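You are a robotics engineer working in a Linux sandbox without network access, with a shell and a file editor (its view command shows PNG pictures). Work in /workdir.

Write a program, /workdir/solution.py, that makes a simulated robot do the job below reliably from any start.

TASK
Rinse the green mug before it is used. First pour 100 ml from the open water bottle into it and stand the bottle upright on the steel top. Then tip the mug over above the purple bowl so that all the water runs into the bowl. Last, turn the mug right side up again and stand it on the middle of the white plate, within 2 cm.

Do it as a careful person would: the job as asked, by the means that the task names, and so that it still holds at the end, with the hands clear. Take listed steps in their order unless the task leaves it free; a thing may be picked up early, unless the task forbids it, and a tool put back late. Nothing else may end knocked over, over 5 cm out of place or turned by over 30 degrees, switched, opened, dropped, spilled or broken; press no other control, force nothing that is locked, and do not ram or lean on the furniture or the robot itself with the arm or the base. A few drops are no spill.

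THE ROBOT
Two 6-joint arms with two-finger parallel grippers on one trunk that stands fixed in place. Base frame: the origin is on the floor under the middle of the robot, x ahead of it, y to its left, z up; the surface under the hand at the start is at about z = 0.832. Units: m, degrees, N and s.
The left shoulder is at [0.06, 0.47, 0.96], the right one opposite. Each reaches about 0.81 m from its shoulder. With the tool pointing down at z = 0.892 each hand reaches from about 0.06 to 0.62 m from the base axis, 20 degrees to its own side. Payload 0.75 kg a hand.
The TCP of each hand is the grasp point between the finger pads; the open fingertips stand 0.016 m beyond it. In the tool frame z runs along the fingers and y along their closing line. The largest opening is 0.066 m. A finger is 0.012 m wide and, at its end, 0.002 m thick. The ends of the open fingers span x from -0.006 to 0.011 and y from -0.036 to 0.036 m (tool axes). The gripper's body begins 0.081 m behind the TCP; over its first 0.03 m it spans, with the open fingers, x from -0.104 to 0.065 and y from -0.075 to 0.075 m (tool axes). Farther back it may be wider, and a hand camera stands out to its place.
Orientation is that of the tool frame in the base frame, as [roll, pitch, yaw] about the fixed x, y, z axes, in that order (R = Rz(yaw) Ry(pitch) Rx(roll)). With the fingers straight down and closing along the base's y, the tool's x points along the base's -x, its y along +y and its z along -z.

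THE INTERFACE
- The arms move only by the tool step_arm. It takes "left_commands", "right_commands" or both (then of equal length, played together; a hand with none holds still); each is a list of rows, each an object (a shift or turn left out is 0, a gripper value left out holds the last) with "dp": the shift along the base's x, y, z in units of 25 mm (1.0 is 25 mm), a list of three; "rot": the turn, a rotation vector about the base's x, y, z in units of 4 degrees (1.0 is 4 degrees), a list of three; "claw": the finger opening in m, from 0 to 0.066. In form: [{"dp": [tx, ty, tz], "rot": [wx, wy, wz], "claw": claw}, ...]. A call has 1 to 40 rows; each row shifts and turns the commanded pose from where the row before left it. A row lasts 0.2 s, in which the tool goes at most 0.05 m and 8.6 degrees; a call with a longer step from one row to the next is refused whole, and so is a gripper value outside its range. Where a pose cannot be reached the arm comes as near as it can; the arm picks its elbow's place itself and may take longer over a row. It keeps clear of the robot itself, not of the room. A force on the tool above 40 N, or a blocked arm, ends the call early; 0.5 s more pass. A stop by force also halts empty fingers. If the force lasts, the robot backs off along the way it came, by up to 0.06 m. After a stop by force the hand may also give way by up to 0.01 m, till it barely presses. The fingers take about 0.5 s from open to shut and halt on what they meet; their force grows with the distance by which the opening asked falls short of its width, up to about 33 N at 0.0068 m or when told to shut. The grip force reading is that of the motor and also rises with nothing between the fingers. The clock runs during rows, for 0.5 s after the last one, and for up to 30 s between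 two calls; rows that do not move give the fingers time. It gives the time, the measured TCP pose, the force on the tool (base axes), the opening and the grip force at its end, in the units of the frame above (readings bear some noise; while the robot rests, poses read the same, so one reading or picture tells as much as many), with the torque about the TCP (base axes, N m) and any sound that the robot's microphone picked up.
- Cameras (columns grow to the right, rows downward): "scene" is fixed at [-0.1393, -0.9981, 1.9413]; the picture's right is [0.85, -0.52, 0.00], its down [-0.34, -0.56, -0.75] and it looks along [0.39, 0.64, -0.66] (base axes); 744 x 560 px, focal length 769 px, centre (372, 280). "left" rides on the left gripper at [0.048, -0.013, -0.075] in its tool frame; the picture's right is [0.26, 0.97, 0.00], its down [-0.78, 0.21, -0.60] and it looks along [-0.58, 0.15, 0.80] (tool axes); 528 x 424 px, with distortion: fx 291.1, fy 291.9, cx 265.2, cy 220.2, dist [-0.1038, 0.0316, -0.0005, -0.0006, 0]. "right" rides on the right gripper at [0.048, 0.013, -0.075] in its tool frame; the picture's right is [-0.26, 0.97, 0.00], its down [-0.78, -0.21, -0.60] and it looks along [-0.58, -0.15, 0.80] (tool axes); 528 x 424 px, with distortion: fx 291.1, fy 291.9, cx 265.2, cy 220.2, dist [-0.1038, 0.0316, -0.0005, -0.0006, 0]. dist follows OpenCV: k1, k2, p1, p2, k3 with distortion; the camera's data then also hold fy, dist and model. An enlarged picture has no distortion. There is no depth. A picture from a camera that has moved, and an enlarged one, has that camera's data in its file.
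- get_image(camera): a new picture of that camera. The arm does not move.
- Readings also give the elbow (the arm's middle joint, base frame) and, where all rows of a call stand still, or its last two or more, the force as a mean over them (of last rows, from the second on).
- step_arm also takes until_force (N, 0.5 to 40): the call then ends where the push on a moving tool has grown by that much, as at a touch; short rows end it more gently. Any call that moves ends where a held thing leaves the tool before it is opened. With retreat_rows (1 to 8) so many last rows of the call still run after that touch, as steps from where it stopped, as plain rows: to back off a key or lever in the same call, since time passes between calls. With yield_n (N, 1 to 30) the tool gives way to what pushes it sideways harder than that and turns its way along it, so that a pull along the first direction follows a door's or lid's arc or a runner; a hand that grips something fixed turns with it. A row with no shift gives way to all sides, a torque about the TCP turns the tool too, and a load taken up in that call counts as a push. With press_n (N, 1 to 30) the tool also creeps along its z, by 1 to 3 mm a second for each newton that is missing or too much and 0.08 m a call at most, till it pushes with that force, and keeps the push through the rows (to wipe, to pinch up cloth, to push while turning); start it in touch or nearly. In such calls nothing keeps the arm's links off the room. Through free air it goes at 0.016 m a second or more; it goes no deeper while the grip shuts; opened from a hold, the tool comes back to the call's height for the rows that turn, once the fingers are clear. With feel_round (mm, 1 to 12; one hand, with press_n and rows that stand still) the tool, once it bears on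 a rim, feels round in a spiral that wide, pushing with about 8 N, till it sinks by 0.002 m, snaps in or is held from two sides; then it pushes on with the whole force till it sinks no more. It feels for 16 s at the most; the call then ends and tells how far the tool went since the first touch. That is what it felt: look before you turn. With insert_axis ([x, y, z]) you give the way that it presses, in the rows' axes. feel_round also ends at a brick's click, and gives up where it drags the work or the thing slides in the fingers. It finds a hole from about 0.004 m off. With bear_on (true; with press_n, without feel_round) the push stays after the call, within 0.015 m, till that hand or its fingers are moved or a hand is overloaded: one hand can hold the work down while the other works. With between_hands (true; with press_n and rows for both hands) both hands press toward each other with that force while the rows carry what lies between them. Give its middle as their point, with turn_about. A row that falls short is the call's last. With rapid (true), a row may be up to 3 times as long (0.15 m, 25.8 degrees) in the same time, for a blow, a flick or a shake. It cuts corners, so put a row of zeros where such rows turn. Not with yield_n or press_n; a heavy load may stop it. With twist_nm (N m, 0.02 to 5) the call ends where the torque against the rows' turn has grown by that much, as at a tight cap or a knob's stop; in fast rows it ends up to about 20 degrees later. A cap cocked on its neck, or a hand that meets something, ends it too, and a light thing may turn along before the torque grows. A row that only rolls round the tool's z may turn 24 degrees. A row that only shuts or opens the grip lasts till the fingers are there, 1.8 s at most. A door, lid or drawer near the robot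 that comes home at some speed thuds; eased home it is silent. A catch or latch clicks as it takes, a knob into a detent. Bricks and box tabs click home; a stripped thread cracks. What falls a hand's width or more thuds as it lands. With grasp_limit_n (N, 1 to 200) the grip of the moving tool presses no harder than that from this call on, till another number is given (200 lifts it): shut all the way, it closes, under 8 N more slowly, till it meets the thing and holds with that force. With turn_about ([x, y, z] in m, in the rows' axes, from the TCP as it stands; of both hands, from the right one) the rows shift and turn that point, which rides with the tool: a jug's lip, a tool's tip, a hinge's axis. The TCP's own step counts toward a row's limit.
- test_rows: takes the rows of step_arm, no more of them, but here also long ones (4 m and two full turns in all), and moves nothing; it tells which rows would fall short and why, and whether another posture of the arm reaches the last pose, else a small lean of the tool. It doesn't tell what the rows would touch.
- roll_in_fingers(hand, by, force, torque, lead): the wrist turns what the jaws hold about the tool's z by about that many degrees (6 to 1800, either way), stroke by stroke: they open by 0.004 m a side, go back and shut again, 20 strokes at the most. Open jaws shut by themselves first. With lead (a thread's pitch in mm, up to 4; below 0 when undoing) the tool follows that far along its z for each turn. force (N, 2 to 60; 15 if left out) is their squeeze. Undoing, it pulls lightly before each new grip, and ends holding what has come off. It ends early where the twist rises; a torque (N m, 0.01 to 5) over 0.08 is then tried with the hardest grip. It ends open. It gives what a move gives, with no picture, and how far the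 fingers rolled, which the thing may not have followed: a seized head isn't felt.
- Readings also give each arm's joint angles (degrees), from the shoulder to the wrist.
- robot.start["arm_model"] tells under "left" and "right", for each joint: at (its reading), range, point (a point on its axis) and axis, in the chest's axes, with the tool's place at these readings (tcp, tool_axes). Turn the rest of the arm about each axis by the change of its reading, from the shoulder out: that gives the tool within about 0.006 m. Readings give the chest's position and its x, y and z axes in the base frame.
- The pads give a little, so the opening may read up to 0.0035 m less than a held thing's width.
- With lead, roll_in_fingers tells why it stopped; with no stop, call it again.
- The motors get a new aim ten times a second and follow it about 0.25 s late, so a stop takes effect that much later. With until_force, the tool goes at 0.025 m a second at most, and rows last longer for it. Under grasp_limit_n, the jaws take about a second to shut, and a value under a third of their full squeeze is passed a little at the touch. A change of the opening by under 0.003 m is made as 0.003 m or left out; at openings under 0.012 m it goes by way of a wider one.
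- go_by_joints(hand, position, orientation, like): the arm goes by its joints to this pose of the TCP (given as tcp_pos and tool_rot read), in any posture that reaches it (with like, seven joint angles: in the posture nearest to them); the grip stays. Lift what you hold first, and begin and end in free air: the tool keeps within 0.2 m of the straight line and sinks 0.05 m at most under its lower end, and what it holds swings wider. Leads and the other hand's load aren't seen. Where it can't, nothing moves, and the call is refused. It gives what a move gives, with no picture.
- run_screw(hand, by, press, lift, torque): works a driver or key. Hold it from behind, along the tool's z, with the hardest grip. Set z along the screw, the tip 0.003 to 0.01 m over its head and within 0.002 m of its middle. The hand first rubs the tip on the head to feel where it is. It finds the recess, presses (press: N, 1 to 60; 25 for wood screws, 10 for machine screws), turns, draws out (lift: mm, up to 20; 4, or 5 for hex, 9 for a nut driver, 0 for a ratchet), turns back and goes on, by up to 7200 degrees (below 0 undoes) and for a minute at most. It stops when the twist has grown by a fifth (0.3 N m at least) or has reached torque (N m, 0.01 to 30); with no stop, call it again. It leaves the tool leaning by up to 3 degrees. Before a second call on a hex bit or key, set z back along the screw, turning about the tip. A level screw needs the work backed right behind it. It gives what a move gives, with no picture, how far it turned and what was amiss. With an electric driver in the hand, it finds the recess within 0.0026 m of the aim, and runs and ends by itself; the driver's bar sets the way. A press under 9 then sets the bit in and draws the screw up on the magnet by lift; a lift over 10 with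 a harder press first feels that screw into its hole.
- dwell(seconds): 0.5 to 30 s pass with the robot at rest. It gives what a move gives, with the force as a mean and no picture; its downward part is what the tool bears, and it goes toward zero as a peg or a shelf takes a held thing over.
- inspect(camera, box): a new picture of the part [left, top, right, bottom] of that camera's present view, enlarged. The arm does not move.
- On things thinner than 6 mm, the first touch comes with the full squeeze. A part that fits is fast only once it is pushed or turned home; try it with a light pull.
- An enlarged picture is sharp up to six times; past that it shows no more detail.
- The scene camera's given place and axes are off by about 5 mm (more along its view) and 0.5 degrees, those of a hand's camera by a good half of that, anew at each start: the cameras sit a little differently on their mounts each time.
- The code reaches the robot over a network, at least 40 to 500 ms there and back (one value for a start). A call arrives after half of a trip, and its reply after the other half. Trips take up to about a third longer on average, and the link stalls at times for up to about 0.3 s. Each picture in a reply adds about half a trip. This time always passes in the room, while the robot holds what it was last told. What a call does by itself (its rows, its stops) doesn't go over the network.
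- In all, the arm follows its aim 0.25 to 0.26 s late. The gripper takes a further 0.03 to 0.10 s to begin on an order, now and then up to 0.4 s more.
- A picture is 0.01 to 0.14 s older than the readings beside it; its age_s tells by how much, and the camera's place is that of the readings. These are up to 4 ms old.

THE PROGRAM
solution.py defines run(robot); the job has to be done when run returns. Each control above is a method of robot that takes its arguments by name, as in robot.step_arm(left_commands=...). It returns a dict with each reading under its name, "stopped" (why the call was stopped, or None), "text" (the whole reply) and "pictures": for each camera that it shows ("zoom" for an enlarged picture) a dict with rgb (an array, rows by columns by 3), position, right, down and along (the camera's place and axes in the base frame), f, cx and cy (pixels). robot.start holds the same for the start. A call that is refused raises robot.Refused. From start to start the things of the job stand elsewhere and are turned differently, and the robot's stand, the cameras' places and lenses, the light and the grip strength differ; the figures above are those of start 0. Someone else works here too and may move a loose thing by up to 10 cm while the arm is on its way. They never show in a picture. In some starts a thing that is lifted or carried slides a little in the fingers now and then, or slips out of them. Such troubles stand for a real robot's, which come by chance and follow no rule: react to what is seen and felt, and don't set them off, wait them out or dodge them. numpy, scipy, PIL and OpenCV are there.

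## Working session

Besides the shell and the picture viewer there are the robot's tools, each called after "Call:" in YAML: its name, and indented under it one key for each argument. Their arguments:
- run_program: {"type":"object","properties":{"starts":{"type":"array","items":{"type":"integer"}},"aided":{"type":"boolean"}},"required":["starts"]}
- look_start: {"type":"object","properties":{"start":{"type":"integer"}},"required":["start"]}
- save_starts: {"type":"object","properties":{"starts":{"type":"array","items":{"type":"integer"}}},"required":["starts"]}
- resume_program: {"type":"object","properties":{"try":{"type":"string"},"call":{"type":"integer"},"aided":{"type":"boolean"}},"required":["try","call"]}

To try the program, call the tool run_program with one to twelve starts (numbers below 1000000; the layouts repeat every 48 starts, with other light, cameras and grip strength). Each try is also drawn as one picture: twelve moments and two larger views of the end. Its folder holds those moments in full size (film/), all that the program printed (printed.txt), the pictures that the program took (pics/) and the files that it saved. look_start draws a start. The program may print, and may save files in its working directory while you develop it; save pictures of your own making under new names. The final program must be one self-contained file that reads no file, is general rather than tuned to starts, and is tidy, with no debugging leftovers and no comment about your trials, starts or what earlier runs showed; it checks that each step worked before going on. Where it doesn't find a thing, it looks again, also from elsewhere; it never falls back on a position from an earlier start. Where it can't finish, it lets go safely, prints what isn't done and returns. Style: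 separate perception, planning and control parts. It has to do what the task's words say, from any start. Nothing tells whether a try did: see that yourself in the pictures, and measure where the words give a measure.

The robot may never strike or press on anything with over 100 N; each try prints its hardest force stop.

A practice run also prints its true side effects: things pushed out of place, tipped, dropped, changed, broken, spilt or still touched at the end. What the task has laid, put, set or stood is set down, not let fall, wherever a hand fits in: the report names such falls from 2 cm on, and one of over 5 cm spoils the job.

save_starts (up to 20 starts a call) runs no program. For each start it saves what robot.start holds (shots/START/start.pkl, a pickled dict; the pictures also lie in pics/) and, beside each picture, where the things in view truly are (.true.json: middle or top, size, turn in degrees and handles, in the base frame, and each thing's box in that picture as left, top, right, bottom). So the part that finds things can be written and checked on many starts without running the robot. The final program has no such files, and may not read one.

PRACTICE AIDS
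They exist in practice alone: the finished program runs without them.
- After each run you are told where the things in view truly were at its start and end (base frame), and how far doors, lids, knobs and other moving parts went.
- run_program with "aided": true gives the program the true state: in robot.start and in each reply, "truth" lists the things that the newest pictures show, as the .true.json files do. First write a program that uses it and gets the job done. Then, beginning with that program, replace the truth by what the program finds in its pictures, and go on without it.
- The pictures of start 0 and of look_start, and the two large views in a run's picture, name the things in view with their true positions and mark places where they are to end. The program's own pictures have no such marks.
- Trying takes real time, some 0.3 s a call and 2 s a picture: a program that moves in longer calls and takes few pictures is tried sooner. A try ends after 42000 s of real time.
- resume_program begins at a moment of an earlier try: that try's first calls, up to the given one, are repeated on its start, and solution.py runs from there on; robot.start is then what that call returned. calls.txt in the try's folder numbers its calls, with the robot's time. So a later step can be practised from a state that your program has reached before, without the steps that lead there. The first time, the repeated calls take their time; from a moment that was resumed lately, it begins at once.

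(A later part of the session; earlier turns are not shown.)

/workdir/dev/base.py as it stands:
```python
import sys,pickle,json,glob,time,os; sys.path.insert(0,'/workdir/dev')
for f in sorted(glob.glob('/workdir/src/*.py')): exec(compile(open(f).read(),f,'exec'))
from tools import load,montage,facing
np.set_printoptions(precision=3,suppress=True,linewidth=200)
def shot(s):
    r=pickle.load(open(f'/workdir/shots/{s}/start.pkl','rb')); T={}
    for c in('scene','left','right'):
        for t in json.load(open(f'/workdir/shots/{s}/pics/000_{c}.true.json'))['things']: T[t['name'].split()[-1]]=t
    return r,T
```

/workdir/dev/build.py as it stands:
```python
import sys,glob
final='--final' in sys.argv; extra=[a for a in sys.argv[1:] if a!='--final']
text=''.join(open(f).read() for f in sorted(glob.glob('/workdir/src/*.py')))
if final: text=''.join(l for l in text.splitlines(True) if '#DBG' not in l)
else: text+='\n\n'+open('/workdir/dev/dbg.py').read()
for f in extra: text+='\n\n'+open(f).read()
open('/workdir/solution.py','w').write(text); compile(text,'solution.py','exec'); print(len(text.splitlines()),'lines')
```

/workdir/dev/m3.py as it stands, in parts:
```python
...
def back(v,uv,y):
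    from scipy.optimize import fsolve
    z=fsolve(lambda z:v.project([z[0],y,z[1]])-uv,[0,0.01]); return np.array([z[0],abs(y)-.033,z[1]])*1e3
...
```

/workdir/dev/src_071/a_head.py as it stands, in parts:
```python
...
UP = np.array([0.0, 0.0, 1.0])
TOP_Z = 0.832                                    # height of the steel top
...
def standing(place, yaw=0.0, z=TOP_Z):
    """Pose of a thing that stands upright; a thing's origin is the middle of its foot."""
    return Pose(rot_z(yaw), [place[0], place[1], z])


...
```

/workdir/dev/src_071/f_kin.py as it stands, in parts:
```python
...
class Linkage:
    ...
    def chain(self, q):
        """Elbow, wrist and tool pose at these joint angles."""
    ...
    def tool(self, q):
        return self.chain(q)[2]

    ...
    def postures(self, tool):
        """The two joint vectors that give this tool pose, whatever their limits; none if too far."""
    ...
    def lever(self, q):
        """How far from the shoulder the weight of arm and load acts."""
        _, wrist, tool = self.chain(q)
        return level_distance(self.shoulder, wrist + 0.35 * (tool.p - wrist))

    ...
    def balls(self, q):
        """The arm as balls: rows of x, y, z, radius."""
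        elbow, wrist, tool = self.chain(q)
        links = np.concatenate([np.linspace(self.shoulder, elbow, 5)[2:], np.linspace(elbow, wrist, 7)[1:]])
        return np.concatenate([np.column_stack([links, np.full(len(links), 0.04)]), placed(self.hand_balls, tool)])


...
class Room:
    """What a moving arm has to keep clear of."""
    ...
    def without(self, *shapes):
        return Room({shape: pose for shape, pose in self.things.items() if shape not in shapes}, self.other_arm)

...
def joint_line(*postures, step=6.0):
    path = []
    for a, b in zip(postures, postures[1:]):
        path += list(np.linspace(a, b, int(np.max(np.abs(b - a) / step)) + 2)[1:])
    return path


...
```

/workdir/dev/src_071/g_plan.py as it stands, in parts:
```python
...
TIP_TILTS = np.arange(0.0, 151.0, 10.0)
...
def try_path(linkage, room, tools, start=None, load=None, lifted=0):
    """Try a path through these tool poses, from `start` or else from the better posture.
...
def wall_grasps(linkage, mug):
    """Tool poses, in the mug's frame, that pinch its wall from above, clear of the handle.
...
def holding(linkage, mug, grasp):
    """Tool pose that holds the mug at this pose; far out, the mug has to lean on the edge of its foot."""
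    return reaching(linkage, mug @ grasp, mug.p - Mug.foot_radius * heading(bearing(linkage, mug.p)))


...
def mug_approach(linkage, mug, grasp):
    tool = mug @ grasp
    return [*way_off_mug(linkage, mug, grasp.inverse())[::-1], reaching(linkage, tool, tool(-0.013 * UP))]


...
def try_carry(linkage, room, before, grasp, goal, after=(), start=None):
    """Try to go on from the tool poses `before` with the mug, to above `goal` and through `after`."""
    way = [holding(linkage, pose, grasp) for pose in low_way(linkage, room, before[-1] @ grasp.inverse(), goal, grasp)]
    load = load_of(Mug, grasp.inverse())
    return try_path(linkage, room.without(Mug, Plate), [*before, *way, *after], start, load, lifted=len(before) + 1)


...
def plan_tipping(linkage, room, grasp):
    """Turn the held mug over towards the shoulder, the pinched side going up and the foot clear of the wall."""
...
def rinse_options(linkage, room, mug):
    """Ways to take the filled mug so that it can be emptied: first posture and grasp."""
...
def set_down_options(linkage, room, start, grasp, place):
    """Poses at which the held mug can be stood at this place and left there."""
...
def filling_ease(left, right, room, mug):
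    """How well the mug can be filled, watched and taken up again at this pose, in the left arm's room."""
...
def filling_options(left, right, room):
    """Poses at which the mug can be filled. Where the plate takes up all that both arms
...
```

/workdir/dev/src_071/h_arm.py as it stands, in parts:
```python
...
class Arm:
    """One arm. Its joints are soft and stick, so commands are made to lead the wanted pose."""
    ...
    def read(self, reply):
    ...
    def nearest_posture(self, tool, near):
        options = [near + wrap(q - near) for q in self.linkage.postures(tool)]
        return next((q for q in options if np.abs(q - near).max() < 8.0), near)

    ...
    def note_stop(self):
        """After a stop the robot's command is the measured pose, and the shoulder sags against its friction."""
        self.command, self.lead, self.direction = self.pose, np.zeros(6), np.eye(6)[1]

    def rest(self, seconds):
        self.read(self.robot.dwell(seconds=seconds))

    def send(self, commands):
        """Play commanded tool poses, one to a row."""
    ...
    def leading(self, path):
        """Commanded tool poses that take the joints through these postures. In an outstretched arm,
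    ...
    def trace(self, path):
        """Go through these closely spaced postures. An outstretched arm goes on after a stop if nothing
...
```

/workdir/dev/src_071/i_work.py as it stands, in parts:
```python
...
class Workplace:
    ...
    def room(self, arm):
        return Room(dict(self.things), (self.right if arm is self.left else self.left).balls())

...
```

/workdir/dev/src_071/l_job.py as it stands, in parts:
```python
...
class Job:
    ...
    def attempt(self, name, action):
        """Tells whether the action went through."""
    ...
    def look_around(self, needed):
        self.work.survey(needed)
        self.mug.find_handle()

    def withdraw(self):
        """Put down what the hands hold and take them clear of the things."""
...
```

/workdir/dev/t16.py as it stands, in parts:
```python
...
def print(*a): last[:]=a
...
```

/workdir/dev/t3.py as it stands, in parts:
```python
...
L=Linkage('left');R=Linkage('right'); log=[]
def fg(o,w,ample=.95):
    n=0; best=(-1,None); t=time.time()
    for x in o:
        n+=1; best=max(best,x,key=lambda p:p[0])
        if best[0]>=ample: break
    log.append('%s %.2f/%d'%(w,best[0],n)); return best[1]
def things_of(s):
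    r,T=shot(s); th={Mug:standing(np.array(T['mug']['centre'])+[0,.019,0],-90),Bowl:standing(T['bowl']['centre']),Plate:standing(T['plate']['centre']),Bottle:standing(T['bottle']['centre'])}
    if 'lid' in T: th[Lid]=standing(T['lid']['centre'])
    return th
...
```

```bash
cd /workdir; for s in 984 992 961 1001 1006; do grep -B3 "@@ brim" runs/071_start$s/log.txt | grep bowl | tail -1;  grep "@@ took" runs/071_start$s/log.txt | sed -n 2p; done; cat > dev/t21.py <<'E'
exec(open('/workdir/dev/t3.py').read().split("if __name__")[0])
for s,b in ((24,(.742,.195)),(41,(.757,.246))):
    th=things_of(s); th[Bowl]=standing(b,z=.837); g=next(wall_grasps(L,th[Mug])); tp=plan_tipping(L,Room(th),g)
    print(tp.off)
    for t,q,n in zip(TIP_TILTS,tp.forth,tp.back): print(t,q[[1,2,4]].round(1),n[[1,2,4]].round(1),round(L.lever(q),3),round(L.lever(n),3))
    a=Arm.__new__(Arm); a.linkage=L; a.joints=tp.forth[-1]+[0,.4,-.8,0,0,0]; a.pose=L.tool(a.joints); a.note_stop()
    path=joint_line(a.joints,*tp.back[::-1],step=np.array([2.0, 1.5, 3.0, 6.0, 5.1, 7.0]))
    print(a.joints)
    for c in a.leading(path)[:14]: print('   ',a.nearest_posture(c,a.joints)[[1,2,4]].round(1), min(L.postures(c),key=lambda q:abs(q[3]))[[1,2,4]].round(1))
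E
python3 dev/t21.py
```

```text
  sight scene bowl 0 0.9 0.9 fit [0.751  0.1813 0.8361] 0.8 0.88 1.2
@@ took -81 96 0.0053 [-15.  -3.   5.] lean 1
  sight scene bowl 0 0.36 0.7 fit [0.7655 0.3193 0.8401] 0.5 0.68 1.8
@@ took -81 96 0.0056 [-7. -8.  3.] lean 2
  sight scene bowl 0 0.9 0.88 fit [0.6487 0.056  0.8328] 0.4 0.89 0.8
@@ took -82 96 0.0055 [ -2. -17.   7.] lean 2
  sight scene bowl 0 0.93 0.94 fit [0.7566 0.2358 0.8508] 0.7 0.9 1.5
@@ took -81 96 0.0042 [-7. -0.  1.] lean 2
  sight scene bowl 0 0.92 0.87 fit [0.7749 0.3104 0.8415] 0.4 0.88 0.9
@@ took -81 96 0.0036 [-5. -1.  5.] lean 3
0.06381002735399165
0.0 [30.2 51.7 98.2] [30.2 51.7 98.2] 0.5 0.5
10.0 [30.2 51.7 88.2] [30.2 51.7 88.2] 0.512 0.512
20.0 [30.2 51.7 78.2] [30.2 51.7 78.2] 0.523 0.523
30.0 [30.7 51.7 67.7] [30.7 51.7 67.7] 0.537 0.537
40.0 [42.2 33.9 63.9] [32.2 51.7 56.2] 0.582 0.554
50.0 [47.2 34.8 48. ] [37.2 52.4 40.4] 0.611 0.583
60.0 [51.7 35.9 32.4] [42.2 53.7 24.2] 0.633 0.605
70.0 [51.7 39.9 18.4] [42.2 53.7 14.2] 0.638 0.61
80.0 [51.7 44.9  3.4] [42.2 53.7  4.2] 0.639 0.613
90.0 [ 51.7  49.9 -11.6] [42.2 53.7 -5.8] 0.636 0.614
100.0 [ 51.7  51.9 -23.6] [ 42.2  53.7 -15.8] 0.633 0.613
110.0 [ 51.7  51.9 -33.6] [ 42.2  53.7 -25.8] 0.63 0.61
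120.0 [ 51.7  51.9 -43.6] [ 42.2  53.7 -35.8] 0.625 0.605
130.0 [ 51.7  51.9 -53.6] [ 42.2  53.7 -45.8] 0.618 0.598
140.0 [ 51.7  51.9 -63.6] [ 42.2  53.7 -55.8] 0.609 0.589
150.0 [ 51.7  51.9 -73.6] [ 42.2  53.7 -65.8] 0.599 0.579
[ 21.961  52.084  51.104   0.    -73.588 -90.   ]
    [ 49.7  51.  -72.6] [ 49.7  51.  -72.6]
    [ 47.7  50.3 -71.3] [ 47.7  50.3 -71.3]
    [ 46.   49.9 -69.1] [ 46.   49.9 -69.1]
    [ 44.3  49.5 -67. ] [ 44.3  49.5 -67. ]
    [ 52.1  51.1 -73.6] [ 42.7  49.1 -64.9]
    [ 52.1  51.1 -73.6] [ 41.   48.6 -62.8]
    [ 52.1  51.1 -73.6] [ 39.3  48.2 -60.7]
    [ 52.1  51.1 -73.6] [ 40.5  50.2 -62.3]
    [ 52.1  51.1 -73.6] [ 42.1  51.5 -63.6]
    [ 52.1  51.1 -73.6] [ 42.1  54.1 -66. ]
    [ 52.1  51.1 -73.6] [ 42.1  54.1 -60.6]
    [ 52.1  51.1 -73.6] [ 42.2  54.1 -55.6]
    [ 52.1  51.1 -73.6] [ 42.2  54.1 -50.6]
    [ 52.1  51.1 -73.6] [ 42.2  54.1 -45.6]
0.060592306842457894
0.0 [30.2 51.7 98.2] [30.2 51.7 98.2] 0.5 0.5
10.0 [30.2 51.7 88.2] [30.2 51.7 88.2] 0.512 0.512
20.0 [30.2 51.7 78.2] [30.2 51.7 78.2] 0.523 0.523
30.0 [30.7 51.7 67.7] [30.7 51.7 67.7] 0.537 0.537
40.0 [42.2 33.9 63.9] [32.2 51.7 56.2] 0.582 0.554
50.0 [47.2 34.8 48. ] [37.2 52.4 40.4] 0.611 0.583
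60.0 [51.7 35.9 32.4] [42.2 53.7 24.2] 0.633 0.605
70.0 [51.7 39.9 18.4] [42.2 53.7 14.2] 0.638 0.61
80.0 [51.7 44.9  3.4] [42.2 53.7  4.2] 0.639 0.613
90.0 [ 51.7  49.9 -11.6] [42.2 53.7 -5.8] 0.636 0.614
100.0 [ 51.7  51.9 -23.6] [ 42.2  53.7 -15.8] 0.633 0.613
110.0 [ 51.7  51.9 -33.6] [ 42.2  53.7 -25.8] 0.63 0.61
120.0 [ 51.7  51.9 -43.6] [ 42.2  53.7 -35.8] 0.625 0.605
130.0 [ 51.7  51.9 -53.6] [ 42.2  53.7 -45.8] 0.618 0.598
140.0 [ 51.7  51.9 -63.6] [ 42.2  53.7 -55.8] 0.609 0.589
150.0 [ 51.7  51.9 -73.6] [ 42.2  53.7 -65.8] 0.599 0.579
[ 17.816  52.084  51.104  -0.    -73.588 -90.   ]
    [ 49.7  51.  -72.6] [ 49.7  51.  -72.6]
    [ 47.7  50.3 -71.3] [ 47.7  50.3 -71.3]
    [ 46.   49.9 -69.1] [ 46.   49.9 -69.1]
    [ 44.3  49.5 -67. ] [ 44.3  49.5 -67. ]
    [ 52.1  51.1 -73.6] [ 42.7  49.1 -64.9]
    [ 52.1  51.1 -73.6] [ 41.   48.6 -62.8]
    [ 52.1  51.1 -73.6] [ 39.3  48.2 -60.7]
    [ 52.1  51.1 -73.6] [ 40.5  50.2 -62.3]
    [ 52.1  51.1 -73.6] [ 42.1  51.5 -63.6]
    [ 52.1  51.1 -73.6] [ 42.1  54.1 -66. ]
    [ 52.1  51.1 -73.6] [ 42.1  54.1 -60.6]
    [ 52.1  51.1 -73.6] [ 42.2  54.1 -55.6]
    [ 52.1  51.1 -73.6] [ 42.2  54.1 -50.6]
    [ 52.1  51.1 -73.6] [ 42.2  54.1 -45.6]
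```

```bash
cd /workdir; cat > dev/p18.py <<'E'
def tq(a):
    L=a.linkage; w=L.chain(a.joints)[1]
    return np.array([a.force@(L.chain(a.joints+.01*np.eye(6)[j])[1]-w)/np.radians(.01) for j in (1,2)])
def rise_test(a,n=14):
    L=a.linkage; q0=a.joints.copy(); cmd=a.joints+a.lead; out=[]
    for k in range(n):
        cmd[1:3]-=[.5,.15]; a.send([L.tool(cmd)])
        if a.stopped: out.append('STOP'); break
        out.append('%s%s%s%.0f'%((a.joints-q0)[1:3].round(1),a.lead[1:3].round(1),tq(a).round(1),np.linalg.norm(a.force)))
        if a.joints[1]<q0[1]-1.5: break
    print('@@',q0.round(),round(L.lever(q0),3),*[' '.join(o.split()) for o in out[3:]])
    return a.joints[1]<q0[1]-1.5
def run(robot):
    job=Job(robot); job.ATTEMPTS=4; N=(Mug,Bowl,Plate); job.work.things[Bottle]=standing([.4,-.3])
    for _ in range(3):
        job.look_around(N)
        if job.attempt('empty',job.mug.empty): break
        job.withdraw()
    a=job.work.left; L=a.linkage; a.rest(0.7); print('@@ T',a.time)
    for k in range(4):
        if rise_test(a): break
        q=a.joints+([0,0,0,0,-20,0] if k==0 else [0,0,4,0,-3,0])
        try: a.trace(joint_line(a.joints,q,step=3.))
        except Trouble: pass
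E
python3 dev/build.py dev/p18.py
```

```text
2347 lines
```

Call:
run_program:
  starts: [984,992,961,1001]
  aided: true

```text
start 984: the program ran to its end; ended at 98 s after 88 calls; force stops 2, the hardest at 40 N; side effects: mug tipped; mug is still touched; picture: runs/073_start984/film.png
truly, at the start (base frame, m): sparkling water bottle middle [0.305, -0.291, 0.938], turned 146.0 degrees; mug middle [0.305, 0.234, 0.879], turned -90.0 degrees; steel draining top top [0.54, -0.01, 0.832], turned -90.0 degrees; purple mixing bowl middle [0.752, 0.19, 0.879], turned -6.0 degrees; dinner plate middle [0.398, -0.057, 0.844], turned 100.0 degrees; lid middle [0.48, -0.25, 0.838], turned -90.0 degrees
truly, at the end (base frame, m): sparkling water bottle middle [0.305, -0.291, 0.938], turned 146.0 degrees; mug middle [0.647, 0.233, 1.294], turned 29.0 degrees; steel draining top top [0.54, -0.01, 0.832], turned -90.0 degrees; purple mixing bowl middle [0.752, 0.19, 0.879], turned -6.0 degrees; dinner plate middle [0.398, -0.057, 0.844], turned 100.0 degrees
@@ took -136 96 0.0053 [-18.  -3.   5.] lean 1
@@ brim 0.06 [-0.2  0.9 -0.1 -0.1  1.3 -0.4] ('err rad/tan/z', [-10.0, -14.0, 5.0], 47, 'lever', 0.612)
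@@ stop left stopped in row 3 (left hand):  [12.7 -5.9  4.7] [ 23.  48.  36.   0.  48. -90.] 0.592 56.0
@@ anchored left [ 0.1 -1.3  2.9  0.2 -2.5 -0.1] (np.float64(0.00786429718166948), np.float64(0.9508845599845062))
@@ tipped [ 0.   0.9 -2.5 -0.2  2.2  0.3] ('err rad/tan/z', [-11.0, -18.0, 8.0], 148, 'lever', 0.603)
@@ T 80.0
@@ [ 23.  52.  49.  -0. -71. -90.] 0.603 [ 0.1 -1.8][-2.1 1.2][4.1 3.7]19 [ 0. -2.][-2.5 1.2][5.1 3. ]10 [-0. -3.3][-3. 2.4][4.3 2.8]11 [-0. -3.3][-3.5 2.2][5.8 2.3]12 STOP
@@ [ 23.  52.  46.  -0. -90. -90.] 0.579 [-0.1 -1.6][-2. 1.3][2.8 3. ]19 [-0.1 -2.1][-2.5 1.5][4.4 0.7]19 [-0. -2.1][-3. 1.5][6.2 3.6]12 [-0.1 -2.5][-3.4 1.7][6.9 3.8]13 [-0.6 -2.8][-3.4 1.8][6.7 2.5]15 [-1.7 -2.7][-2.9 1.6][5.6 2.4]11

start 992: the program ran to its end; ended at 76 s after 79 calls; force stops 0; side effects: mug tipped; mug is still touched; picture: runs/073_start992/film.png
truly, at the start (base frame, m): sparkling water bottle middle [0.344, -0.11, 0.938], turned -90.0 degrees; mug middle [0.353, 0.395, 0.879], turned -90.0 degrees; steel draining top top [0.54, 0.09, 0.832], turned -90.0 degrees; purple mixing bowl middle [0.776, 0.33, 0.879], turned 110.0 degrees; dinner plate middle [0.447, 0.07, 0.844], turned -90.0 degrees; tap spout middle [0.733, -0.569, 1.132], turned to 0.0 degrees (shut 0.0, open -50.0)
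truly, at the end (base frame, m): sparkling water bottle middle [0.344, -0.11, 0.938], turned -90.0 degrees; mug middle [0.744, 0.331, 1.204], turned 68.0 degrees; steel draining top top [0.54, 0.09, 0.832], turned -90.0 degrees; purple mixing bowl middle [0.776, 0.33, 0.879], turned 110.0 degrees; dinner plate middle [0.447, 0.07, 0.844], turned -90.0 degrees
truly, parts that move: tap spout turns from 0 (shut) to -50 (open) degrees: 0 at the start, 0 to 0 on the way, 0 at the end
@@ took -106 96 0.0053 [-1. -3.  4.] lean 1
@@ brim 0.065 [ 0.1  0.2 -0.1  0.3  0.1 -0.1] ('err rad/tan/z', [7.0, -16.0, -0.0], 48, 'lever', 0.606)
@@ tipped [-0.2  0.5  0.3 -0.5 -0.3  0.5] ('err rad/tan/z', [13.0, -28.0, 4.0], 148, 'lever', 0.593)
@@ T 70.2
@@ [ 12.  50.  56.  -0. -76. -90.] 0.593 [-0. -0.][-4. -0.7][6.6 3.3]12 [-0.6 -0.3][-3.9 -0.6][5.9 2. ]13 [-1.1 -0.2][-3.9 -0.9][6.6 2.2]15 [-1.9 -0.2][-3.6 -1. ][6.1 0.9]22

start 961: the program ran to its end; ended at 98 s after 75 calls; force stops 0; side effects: mug tipped; mug is still touched; picture: runs/073_start961/film.png
truly, at the start (base frame, m): sparkling water bottle middle [0.273, -0.28, 0.938], turned 68.0 degrees; mug middle [0.307, 0.229, 0.879], turned -90.0 degrees; purple mixing bowl middle [0.665, 0.037, 0.879], turned -15.0 degrees; dinner plate middle [0.325, -0.066, 0.844], turned 179.0 degrees; lid middle [0.48, -0.25, 0.838], turned -90.0 degrees
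truly, at the end (base frame, m): sparkling water bottle middle [0.273, -0.28, 0.938], turned 68.0 degrees; mug middle [0.634, 0.048, 1.198], turned 23.0 degrees; purple mixing bowl middle [0.665, 0.037, 0.879], turned -15.0 degrees; dinner plate middle [0.325, -0.066, 0.844], turned 179.0 degrees; blue peeler middle [0.877, -0.148, 0.995], turned -90.0 degrees
@@ took -136 96 0.0055 [ -3. -16.   7.] lean 3
@@ brim 0.055 [-0.2 -0.2  1.3  0.1 -0.3 -0.3] ('err rad/tan/z', [-13.0, -8.0, 7.0], 48, 'lever', 0.607)
@@ tipped [ 0.4  1.6 -0.1  0.2  0.1  0.2] ('err rad/tan/z', [-12.0, -22.0, 6.0], 146, 'lever', 0.602)
@@ T 91.2
@@ [ 37.  53.  52.   0. -73. -90.] 0.602 [-0.8 -0.3][-4.2 -0.3][6.2 2.4]12 [-1.1 -0.8][-4.4 -0. ][6.5 3.4]12 [-2. -0.7][-4.1 -0.3][6.1 1.5]18

start 1001: the program ran to its end; ended at 79 s after 79 calls; force stops 0; side effects: mug tipped; mug is still touched; picture: runs/073_start1001/film.png
truly, at the start (base frame, m): sparkling water bottle middle [0.393, -0.282, 0.938], turned -42.0 degrees; mug middle [0.305, 0.287, 0.879], turned -90.0 degrees; steel draining top top [0.54, 0.09, 0.832], turned -90.0 degrees; purple mixing bowl middle [0.763, 0.246, 0.879], turned -58.0 degrees; dinner plate middle [0.403, 0.045, 0.844], turned -104.0 degrees; tap spout middle [0.733, -0.569, 1.132], turned to 0.0 degrees (shut 0.0, open -50.0)
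truly, at the end (base frame, m): sparkling water bottle middle [0.393, -0.282, 0.938], turned -42.0 degrees; mug middle [0.731, 0.29, 1.213], turned 45.0 degrees; steel draining top top [0.54, 0.09, 0.832], turned -90.0 degrees; purple mixing bowl middle [0.763, 0.246, 0.879], turned -58.0 degrees; dinner plate middle [0.403, 0.045, 0.844], turned -104.0 degrees
truly, parts that move: tap spout turns from 0 (shut) to -50 (open) degrees: 0 at the start, 0 to 0 on the way, 0 at the end
@@ took -122 96 0.0048 [-9. -8.  5.] lean 2
@@ brim 0.06 [-0.2  0.7 -0.2 -0.2  0.8 -0.6] ('err rad/tan/z', [-4.0, 4.0, 4.0], 48, 'lever', 0.612)
@@ tipped [ 0.2  0.1  0.4  0.3 -0.   0.4] ('err rad/tan/z', [-11.0, 15.0, 8.0], 148, 'lever', 0.599)
@@ T 72.0
@@ [ 17.  52.  52.   0. -74. -90.] 0.599 [ 0. -0.3][-3.4 -1.2][5.5 2.5]10 [-0. -0.7][-3.9 -0.9][6.4 2.9]11 [-0.7 -0.7][-3.7 -1.1][6.5 2.6]13 [-1.4 -0.8][-3.5 -1.1][6.2 1.5]19 [-1.7 -0.9][-3.7 -1.2][6.5 2.6]13
```

```bash
cd /workdir; cat > dev/p19.py <<'E'
def run(robot):
    job=Job(robot); job.ATTEMPTS=4; N=(Mug,Bowl,Plate); job.work.things[Bottle]=standing([.4,-.3])
    for _ in range(3):
        job.look_around(N)
        if job.attempt('empty',job.mug.empty): break
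        job.withdraw()
    a=job.work.left; L=a.linkage; a.rest(0.7); print('@@ T',a.time)
    base=job.mug.tipping.forth[-1].copy()
    for q2 in (52.,45.,39.):
        out=[]
        for ws,we in ((1.5,.4),(.5,.15),(.5,.3),(.8,.5),(1.5,1.),(.3,.1),(.5,.5)):
            q=base.copy(); q[4]-=q2-q[2]; q[2]=q2
            try:
                for _ in range(2):
                    if np.abs(q-a.joints).max()>1: a.trace(joint_line(a.joints,q,step=1.))
            except Trouble: pass
            s=a.joints.copy(); n=int(5/ws)
            a.send(a.leading([s+k*np.array([0,-ws,-we,0,ws+we,0]) for k in range(1,n+1)]))
            out.append('%.1f/%.2f:%s%s%s'%(ws,we,s[1:3].round(),(a.joints-s)[1:3].round(1),a.stopped[11:17] if a.stopped else 'ok'))
        print('@@',*[' '.join(o.split()) for o in out],a.width)
E
python3 dev/build.py dev/p19.py
```

```text
2343 lines
```

Call:
run_program:
  starts: [984,992,961,1001]
  aided: true

```text
start 984: the program ran to its end; ended at 205 s after 135 calls; force stops 10, the hardest at 40 N; side effects: mug tipped; mug is still touched; picture: runs/074_start984/film.png
truly, at the start (base frame, m): sparkling water bottle middle [0.305, -0.291, 0.938], turned 146.0 degrees; mug middle [0.305, 0.234, 0.879], turned -90.0 degrees; steel draining top top [0.54, -0.01, 0.832], turned -90.0 degrees; purple mixing bowl middle [0.752, 0.19, 0.879], turned -6.0 degrees; dinner plate middle [0.398, -0.057, 0.844], turned 100.0 degrees; lid middle [0.48, -0.25, 0.838], turned -90.0 degrees
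truly, at the end (base frame, m): sparkling water bottle middle [0.305, -0.291, 0.938], turned 146.0 degrees; mug middle [0.715, 0.202, 1.332], turned 37.0 degrees; steel draining top top [0.54, -0.01, 0.832], turned -90.0 degrees; purple mixing bowl middle [0.752, 0.19, 0.879], turned -6.0 degrees; dinner plate middle [0.398, -0.057, 0.844], turned 100.0 degrees
@@ took -136 96 0.0053 [-18.  -3.   6.] lean 2
@@ brim 0.058 [-0.1  0.3  0.8  0.  -0.  -0.3] ('err rad/tan/z', [-12.0, -14.0, 6.0], 48, 'lever', 0.609)
@@ tipped [ 0.4  0.9 -0.3  0.1  0.3  0.2] ('err rad/tan/z', [-12.0, -16.0, 8.0], 147, 'lever', 0.601)
@@ T 81.6
@@ 1.5/0.40:[52. 52.][-0.1 -1.6]row 4 0.5/0.15:[52. 52.][-0. -1.]row 7 0.5/0.30:[52. 52.][-0.1 -2. ]row 7 0.8/0.50:[51. 51.][-4.3 -4.1]ok 1.5/1.00:[52. 53.][-0. -3.7]row 4 0.3/0.10:[51. 52.][-4.6 -1.6]ok 0.5/0.50:[52. 52.][-3.8 -6.9]ok 0.005
@@ stop left stopped in row 3 (left hand):  [-28.1  12.2  -9.4] [ 23.  48.  41.  -0. -58. -90.] 0.586 132.1
@@ 1.5/0.40:[51. 45.][-0. -2.7]row 4 0.5/0.15:[51. 46.][-4.5 -3.6]ok 0.5/0.30:[51. 45.][-3.1 -5.8]ok 0.8/0.50:[51. 46.][-3.6 -4.9]ok 1.5/1.00:[51. 45.][-2.7 -6. ]ok 0.3/0.10:[51. 45.][-2.9 -4.5]ok 0.5/0.50:[51. 46.][-3.8 -7.2]ok 0.005
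@@ anchored left [-0.1 -3.8  2.6 -0.3 -1.6  0.3] (np.float64(0.03430755204036741), np.float64(2.748590860394417))
@@ anchored left [ 0.   5.6 -5.2  0.3  2.8 -0.1] (np.float64(0.04112371082175104), np.float64(3.18795442164671))
@@ anchored left [ 0.1 -4.9  3.4 -0.1 -1.5 -0.1] (np.float64(0.042248176704218154), np.float64(3.011858133480831))
@@ stop left stopped in row 3 (left hand):  [-29.4  13.3 -12.2] [ 23.  47.  36.  -0. -52. -90.] 0.592 176.6
@@ stop left stopped in row 2 (left hand):  [-33.2  15.3 -10.8] [ 23.  51.  32.   0. -50. -91.] 0.596 183.3
@@ anchored left [-0.  -7.1  3.4 -0.1 -1.8 -0.1] (np.float64(0.07192260176985457), np.float64(5.453506945186365))
@@ stop left stopped in row 2 (left hand):  [-31.4  13.3  -9.9] [ 23.  51.  30.  -0. -50. -90.] 0.598 189.9
@@ stop left stopped in row 3 (left hand):  [-24.4  10.4 -11.3] [ 23.  47.  36.  -0. -54. -90.] 0.591 198.9
@@ anchored left [-0.1 -3.8  3.2  0.1 -1.7  0.3] (np.float64(0.03079478140838109), np.float64(2.3367071605652114))
@@ 1.5/0.40:[51. 40.][-2.3 -4.8]ok 0.5/0.15:[51. 39.][-3.8 -3.2]ok 0.5/0.30:[51. 40.][-3.1 -5.9]ok 0.8/0.50:[51. 39.][-0.3 -6.5]ok 1.5/1.00:[51. 37.][-0.3 -6.5]ok 0.3/0.10:[51. 38.][-3.9 -4.3]ok 0.5/0.50:[52. 37.][-3.7 -7.8]ok 0.005

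start 992: the program ran to its end; ended at 182 s after 126 calls; force stops 9, the hardest at 40 N; side effects: mug tipped; mug is still touched; picture: runs/074_start992/film.png
truly, at the start (base frame, m): sparkling water bottle middle [0.344, -0.11, 0.938], turned -90.0 degrees; mug middle [0.353, 0.395, 0.879], turned -90.0 degrees; steel draining top top [0.54, 0.09, 0.832], turned -90.0 degrees; purple mixing bowl middle [0.776, 0.33, 0.879], turned 110.0 degrees; dinner plate middle [0.447, 0.07, 0.844], turned -90.0 degrees; tap spout middle [0.733, -0.569, 1.132], turned to 0.0 degrees (shut 0.0, open -50.0)
truly, at the end (base frame, m): sparkling water bottle middle [0.344, -0.11, 0.938], turned -90.0 degrees; mug middle [0.747, 0.335, 1.342], turned 73.0 degrees; steel draining top top [0.54, 0.09, 0.832], turned -90.0 degrees; purple mixing bowl middle [0.776, 0.33, 0.879], turned 110.0 degrees; dinner plate middle [0.447, 0.07, 0.844], turned -90.0 degrees
truly, parts that move: tap spout turns from 0 (shut) to -50 (open) degrees: 0 at the start, 0 to 0 on the way, 0 at the end
@@ took -106 96 0.0051 [-1. -3.  4.] lean 1
@@ brim 0.064 [-0.   0.   0.6  0.5  0.2 -0.1] ('err rad/tan/z', [5.0, -16.0, 2.0], 48, 'lever', 0.605)
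@@ tipped [-0.   0.9  0.1 -0.7 -0.1  0.5] ('err rad/tan/z', [12.0, -26.0, 4.0], 147, 'lever', 0.594)
@@ T 68.7
@@ 1.5/0.40:[49. 52.][-4.5 -1.4]ok 0.5/0.15:[50. 51.][-4.7 -1. ]ok 0.5/0.30:[50. 52.][-4.5 -2.9]ok 0.8/0.50:[50. 51.][-0.3 -2. ]row 7 1.5/1.00:[50. 53.][-0.4 -4.3]row 4 0.3/0.10:[50. 52.][-4.1 -2.8]ok 0.5/0.50:[50. 52.][-3.5 -6.9]ok 0.0049
@@ anchored left [ 0.1 -6.5  1.1  0.  -0.7  0.2] (np.float64(0.07844719662137975), np.float64(6.206888630528588))
@@ stop left stopped in row 2 (left hand):  [-22.9   5.8  -9.1] [ 12.  49.  44.   0. -59. -90.] 0.581 105.1
@@ anchored left [ 0.  -3.6  2.6  0.1 -1.2 -0.3] (np.float64(0.02991738058374258), np.float64(2.142774808440597))
@@ anchored left [ 0.   5.2 -3.5  0.   2.2  0.2] (np.float64(0.047173946147555705), np.float64(3.947823020984197))
@@ anchored left [ 0.  -5.7  0.1  0.3 -0.1 -0. ] (np.float64(0.07333979557418285), np.float64(5.641530454343069))
@@ stop left stopped in row 2 (left hand):  [-28.4   6.   -8.4] [ 12.  48.  43.  -1. -58. -89.] 0.584 126.4
@@ 1.5/0.40:[49. 46.][-0.4 -2.5]ok 0.5/0.15:[49. 44.][-3.7 -3.8]ok 0.5/0.30:[50. 45.][-0.2 -3.4]row 11 0.8/0.50:[49. 45.][-4.1 -4.4]ok 1.5/1.00:[49. 46.][-1.2 -3.8]ok 0.3/0.10:[49. 46.][-3.4 -4.1]ok 0.5/0.50:[50. 45.][-3.1 -7.7]ok 0.0049
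@@ anchored left [ 0.1 -6.7  1.9 -0.2 -1.3 -0. ] (np.float64(0.0764419935728257), np.float64(5.99285700348448))
@@ stop left stopped in row 3 (left hand):  [-28.1   6.6  -9.6] [ 12.  50.  36.  -0. -54. -90.] 0.592 144.9
@@ anchored left [ 0.  -4.3  3.9  0.4 -1.9 -0.5] (np.float64(0.03158835295415804), np.float64(2.2729472164916493))
@@ stop left stopped in row 3 (left hand):  [-29.7   7.  -11.5] [ 12.  46.  36.   0. -51. -90.] 0.592 150.3
@@ stop left stopped in row 2 (left hand):  [-28.9   7.6 -13.3] [ 12.  45.  35.  -0. -50. -90.] 0.593 155.9
@@ stop left stopped in row 2 (left hand):  [-34.    7.6 -11.1] [ 12.  49.  33.   0. -50. -89.] 0.595 167.9
@@ 1.5/0.40:[50. 39.][-0.1 -3. ]ok 0.5/0.15:[50. 39.][-3.7 -5.4]ok 0.5/0.30:[49. 39.][-3.7 -5.3]ok 0.8/0.50:[49. 40.][-3.6 -4.9]ok 1.5/1.00:[50. 38.][-0.7 -5.8]ok 0.3/0.10:[50. 39.][-3.6 -3.9]ok 0.5/0.50:[50. 39.][-2.8 -8.8]ok 0.0049

start 961: the program ran to its end; ended at 226 s after 127 calls; force stops 4, the hardest at 40 N; side effects: mug tipped; mug is still touched; picture: runs/074_start961/film.png
truly, at the start (base frame, m): sparkling water bottle middle [0.273, -0.28, 0.938], turned 68.0 degrees; mug middle [0.307, 0.229, 0.879], turned -90.0 degrees; purple mixing bowl middle [0.665, 0.037, 0.879], turned -15.0 degrees; dinner plate middle [0.325, -0.066, 0.844], turned 179.0 degrees; lid middle [0.48, -0.25, 0.838], turned -90.0 degrees
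truly, at the end (base frame, m): sparkling water bottle middle [0.273, -0.28, 0.938], turned 68.0 degrees; mug middle [0.635, 0.055, 1.328], turned 26.0 degrees; purple mixing bowl middle [0.665, 0.037, 0.879], turned -15.0 degrees; dinner plate middle [0.325, -0.066, 0.844], turned 179.0 degrees
@@ took -136 96 0.0055 [ -3. -16.   8.] lean 3
@@ brim 0.055 [-0.1 -0.2  0.9  0.3  0.3 -0.4] ('err rad/tan/z', [-11.0, -8.0, 6.0], 47, 'lever', 0.607)
@@ tipped [ 0.3  1.4 -0.2 -0.6 -0.1  0.7] ('err rad/tan/z', [-11.0, -22.0, 9.0], 146, 'lever', 0.602)
@@ T 90.3
@@ 1.5/0.40:[52. 52.][-0.7 -0.5]row 4 0.5/0.15:[51. 52.][-3.9 -3.4]ok 0.5/0.30:[51. 53.][-3.7 -5.3]ok 0.8/0.50:[51. 53.][-3.5 -5. ]ok 1.5/1.00:[51. 53.][-2.9 -6. ]ok 0.3/0.10:[51. 52.][-4.1 -2.8]ok 0.5/0.50:[52. 52.][-3.2 -8.7]ok 0.0051
@@ anchored left [ 0.1 -6.7  2.2 -0.2 -0.8  0. ] (np.float64(0.0721013047509702), np.float64(5.282820172603752))
@@ stop left stopped in row 2 (left hand):  [-24.5  17.9  -7.5] [ 36.  51.  42.   0. -60. -90.] 0.584 140.2
@@ 1.5/0.40:[51. 45.][-0.5 -3.4]ok 0.5/0.15:[51. 46.][-4.5 -4. ]ok 0.5/0.30:[51. 46.][-3.4 -5.4]ok 0.8/0.50:[51. 46.][-4.2 -4.4]ok 1.5/1.00:[51. 45.][-0.4 -3.2]row 4 0.3/0.10:[51. 45.][-4.4 -2.8]ok 0.5/0.50:[51. 46.][-3.2 -7.8]ok 0.0051
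@@ anchored left [ 0.  -4.6  3.2 -0.  -1.2 -0.2] (np.float64(0.03847724580197841), np.float64(2.5541708809183885))
@@ anchored left [-0.1  4.8 -5.2 -0.1  2.6  0.4] (np.float64(0.030767013800838888), np.float64(2.183721659513779))
@@ anchored left [ 0.2 -3.6  2.7 -0.1 -1.3 -0.1] (np.float64(0.030512865987466893), np.float64(2.2253586392780647))
@@ anchored left [-0.2  5.7 -4.8  0.2  2.4 -0.5] (np.float64(0.04427515539457969), np.float64(3.306171814291453))
@@ 1.5/0.40:[52. 37.][-3.5 -3.5]ok 0.5/0.15:[50. 40.][-2.7 -5.6]ok 0.5/0.30:[51. 39.][-4.8 -3.2]ok 0.8/0.50:[52. 38.][-4.6 -4.5]ok 1.5/1.00:[51. 39.][-0.4 -3.7]row 4 0.3/0.10:[51. 38.][-3.7 -3.8]ok 0.5/0.50:[51. 39.][-3.6 -6.9]ok 0.0051

start 1001: the program ran to its end; ended at 196 s after 130 calls; force stops 3, the hardest at 40 N; side effects: mug tipped; mug is still touched; picture: runs/074_start1001/film.png
truly, at the start (base frame, m): sparkling water bottle middle [0.393, -0.282, 0.938], turned -42.0 degrees; mug middle [0.305, 0.287, 0.879], turned -90.0 degrees; steel draining top top [0.54, 0.09, 0.832], turned -90.0 degrees; purple mixing bowl middle [0.763, 0.246, 0.879], turned -58.0 degrees; dinner plate middle [0.403, 0.045, 0.844], turned -104.0 degrees; tap spout middle [0.733, -0.569, 1.132], turned to 0.0 degrees (shut 0.0, open -50.0)
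truly, at the end (base frame, m): sparkling water bottle middle [0.393, -0.282, 0.938], turned -42.0 degrees; mug middle [0.733, 0.287, 1.328], turned 47.0 degrees; steel draining top top [0.54, 0.09, 0.832], turned -90.0 degrees; purple mixing bowl middle [0.763, 0.246, 0.879], turned -58.0 degrees; dinner plate middle [0.403, 0.045, 0.844], turned -104.0 degrees
truly, parts that move: tap spout turns from 0 (shut) to -50 (open) degrees: 0 at the start, 0 to 0 on the way, 0 at the end
@@ took -122 96 0.0045 [-9. -8.  5.] lean 2
@@ brim 0.06 [-0.1  1.1 -0.7 -0.   1.2 -0.4] ('err rad/tan/z', [-4.0, 5.0, 5.0], 46, 'lever', 0.614)
@@ stop left stopped in row 4 (left hand):  [-4.8  1.8 -3.2] [ 17.  47.  35.  -0.  48. -90.] 0.593 50.3
@@ anchored left [ 0.  -1.4  3.4  0.5 -2.5 -0.6] (np.float64(0.007731746655031966), np.float64(0.7620794936067491))
@@ tipped [-0.2  1.  -3.1 -0.3  2.2  0.4] ('err rad/tan/z', [-11.0, 13.0, 9.0], 147, 'lever', 0.604)
@@ T 73.6
@@ 1.5/0.40:[52. 52.][-5.1 -1.8]ok 0.5/0.15:[52. 52.][-4. -2.8]ok 0.5/0.30:[52. 52.][-3.7 -4.9]ok 0.8/0.50:[52. 52.][-3.5 -4.9]ok 1.5/1.00:[52. 52.][-3.5 -4.5]ok 0.3/0.10:[52. 52.][-4.3 -2.3]ok 0.5/0.50:[51. 53.][-4.1 -6.2]ok 0.0045
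@@ stop left stopped in row 2 (left hand):  [-28.2   8.5  -6.4] [ 17.  50.  43.  -1. -61. -89.] 0.583 118.8
@@ 1.5/0.40:[51. 46.][-1.4 -2.9]ok 0.5/0.15:[51. 46.][-3.6 -3.7]ok 0.5/0.30:[52. 45.][-3.8 -5.1]ok 0.8/0.50:[52. 45.][-3.6 -5.1]ok 1.5/1.00:[52. 45.][-3.4 -4.9]ok 0.3/0.10:[52. 45.][-3.9 -3.4]ok 0.5/0.50:[52. 45.][-3.6 -7.3]ok 0.0042
@@ anchored left [-0.1 -4.1  2.8 -0.2 -1.2 -0.1] (np.float64(0.03527781953874357), np.float64(2.4775191365600517))
@@ anchored left [ 0.2  5.6 -4.5 -0.3  1.9  0.3] (np.float64(0.044350830667266264), np.float64(3.10766993539876))
@@ 1.5/0.40:[52. 39.][-2.9 -4.3]ok 0.5/0.15:[51. 40.][-3.7 -3.6]ok 0.5/0.30:[52. 38.][-4.5 -3.7]ok 0.8/0.50:[51. 40.][-4.4 -3.5]ok 1.5/1.00:[51. 40.][-0.1 -2.7]row 4 0.3/0.10:[51. 40.][-3.1 -4.3]ok 0.5/0.50:[51. 40.][-3.5 -7.7]ok 0.0042
```

```bash
cd /workdir; cat > dev/p20.py <<'E'
def tq(a):
    L=a.linkage; w=L.chain(a.joints)[1]
    return np.array([a.force@(L.chain(a.joints+.01*np.eye(6)[j])[1]-w)/np.radians(.01) for j in (1,2)])
def run(robot):
    job=Job(robot); job.ATTEMPTS=4; N=(Mug,Bowl,Plate); job.work.things[Bottle]=standing([.4,-.3])
    for _ in range(3):
        job.look_around(N)
        if job.attempt('empty',job.mug.empty): break
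        job.withdraw()
    a=job.work.left; L=a.linkage; a.rest(0.7); print('@@ T',a.time)
    base=job.mug.tipping.forth[-1].copy(); base[1]=52
    for q2,q4 in ((64.,-98),(64,-86),(58,-80),(52.,-74),(52,-58),(50,-35)):
        out=[]
        for ws,we in ((1.5,.7),(1.5,.7),(.6,.3),(.3,.15),(.15,.1)):
            if ws<.2 and q2>55 or ws>1 and q4>-60 and out: continue
            q=base.copy(); q[4]=q4; q[2]=q2
            try:
                for _ in range(2):
                    if np.abs(q-a.joints).max()>.7: a.trace(joint_line(a.joints,q,step=np.array([1,1,1,1,3,1.])))
            except Trouble: pass
            s=a.joints.copy(); n=int(4.6/ws)
            a.send(a.leading([s+k*np.array([0,-ws,-we,0,ws+we,0]) for k in range(1,n+1)]))
            out.append('%.2f:%s%s%s'%(ws,(a.joints-s)[1:3].round(1),tq(a).round(1),a.stopped[11:17] if a.stopped else ''))
            if not a.stopped and a.joints[1]>s[1]-1.5:
                a.rest(3.); out.append('wait %.1f %s'%(a.joints[1]-s[1],tq(a).round(1)))
        print('@@',round(L.lever(q),3),*[' '.join(o.split()) for o in out],a.width)
E
python3 dev/build.py dev/p20.py
cat > dev/t22.py <<'E'
exec(open('/workdir/dev/t3.py').read().split("if __name__")[0])
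HOME=np.array([35.1,24.5,33,0,123,60.1])
def worst(ps): return round(max([L.lever(b) for a,b in zip(ps,ps[1:]) if b[1]<a[1]-.05]+[0]),3)
for s in range(48):
    th=things_of(s); room=Room(th,R.balls(HOME)); g=th[Mug]
    if filling_ease(L,R,room,g)<.6: g=fg(filling_options(L,R,room),'place')
    th[Mug]=g; room=Room(th,R.balls(HOME)); ri=fg(rinse_options(L,room,g),'rinse',.5); tp=plan_tipping(L,room,ri[1])
    q=try_path(L,room.without(Mug),mug_approach(L,g,ri[1]),ri[0]).postures[-1]
    ps=try_carry(L,room,[L.tool(q)],ri[1],tp.beside,start=q).postures
    sd=fg(set_down_options(L,room,ps[-1],ri[1],th[Plate](.009*UP)),'set',.8)
    print(s,'plate' if g.p[2]>TOP_Z else 'top',worst(ps),round(L.lever(ps[-1]),3),'end',round(L.lever(L.postures(holding(L,sd,ri[1]))[0]),3),flush=True)
E
(OMP_NUM_THREADS=1 python3 dev/t22.py > /tmp/t22.txt 2>&1 &)
```

```text
2349 lines
```

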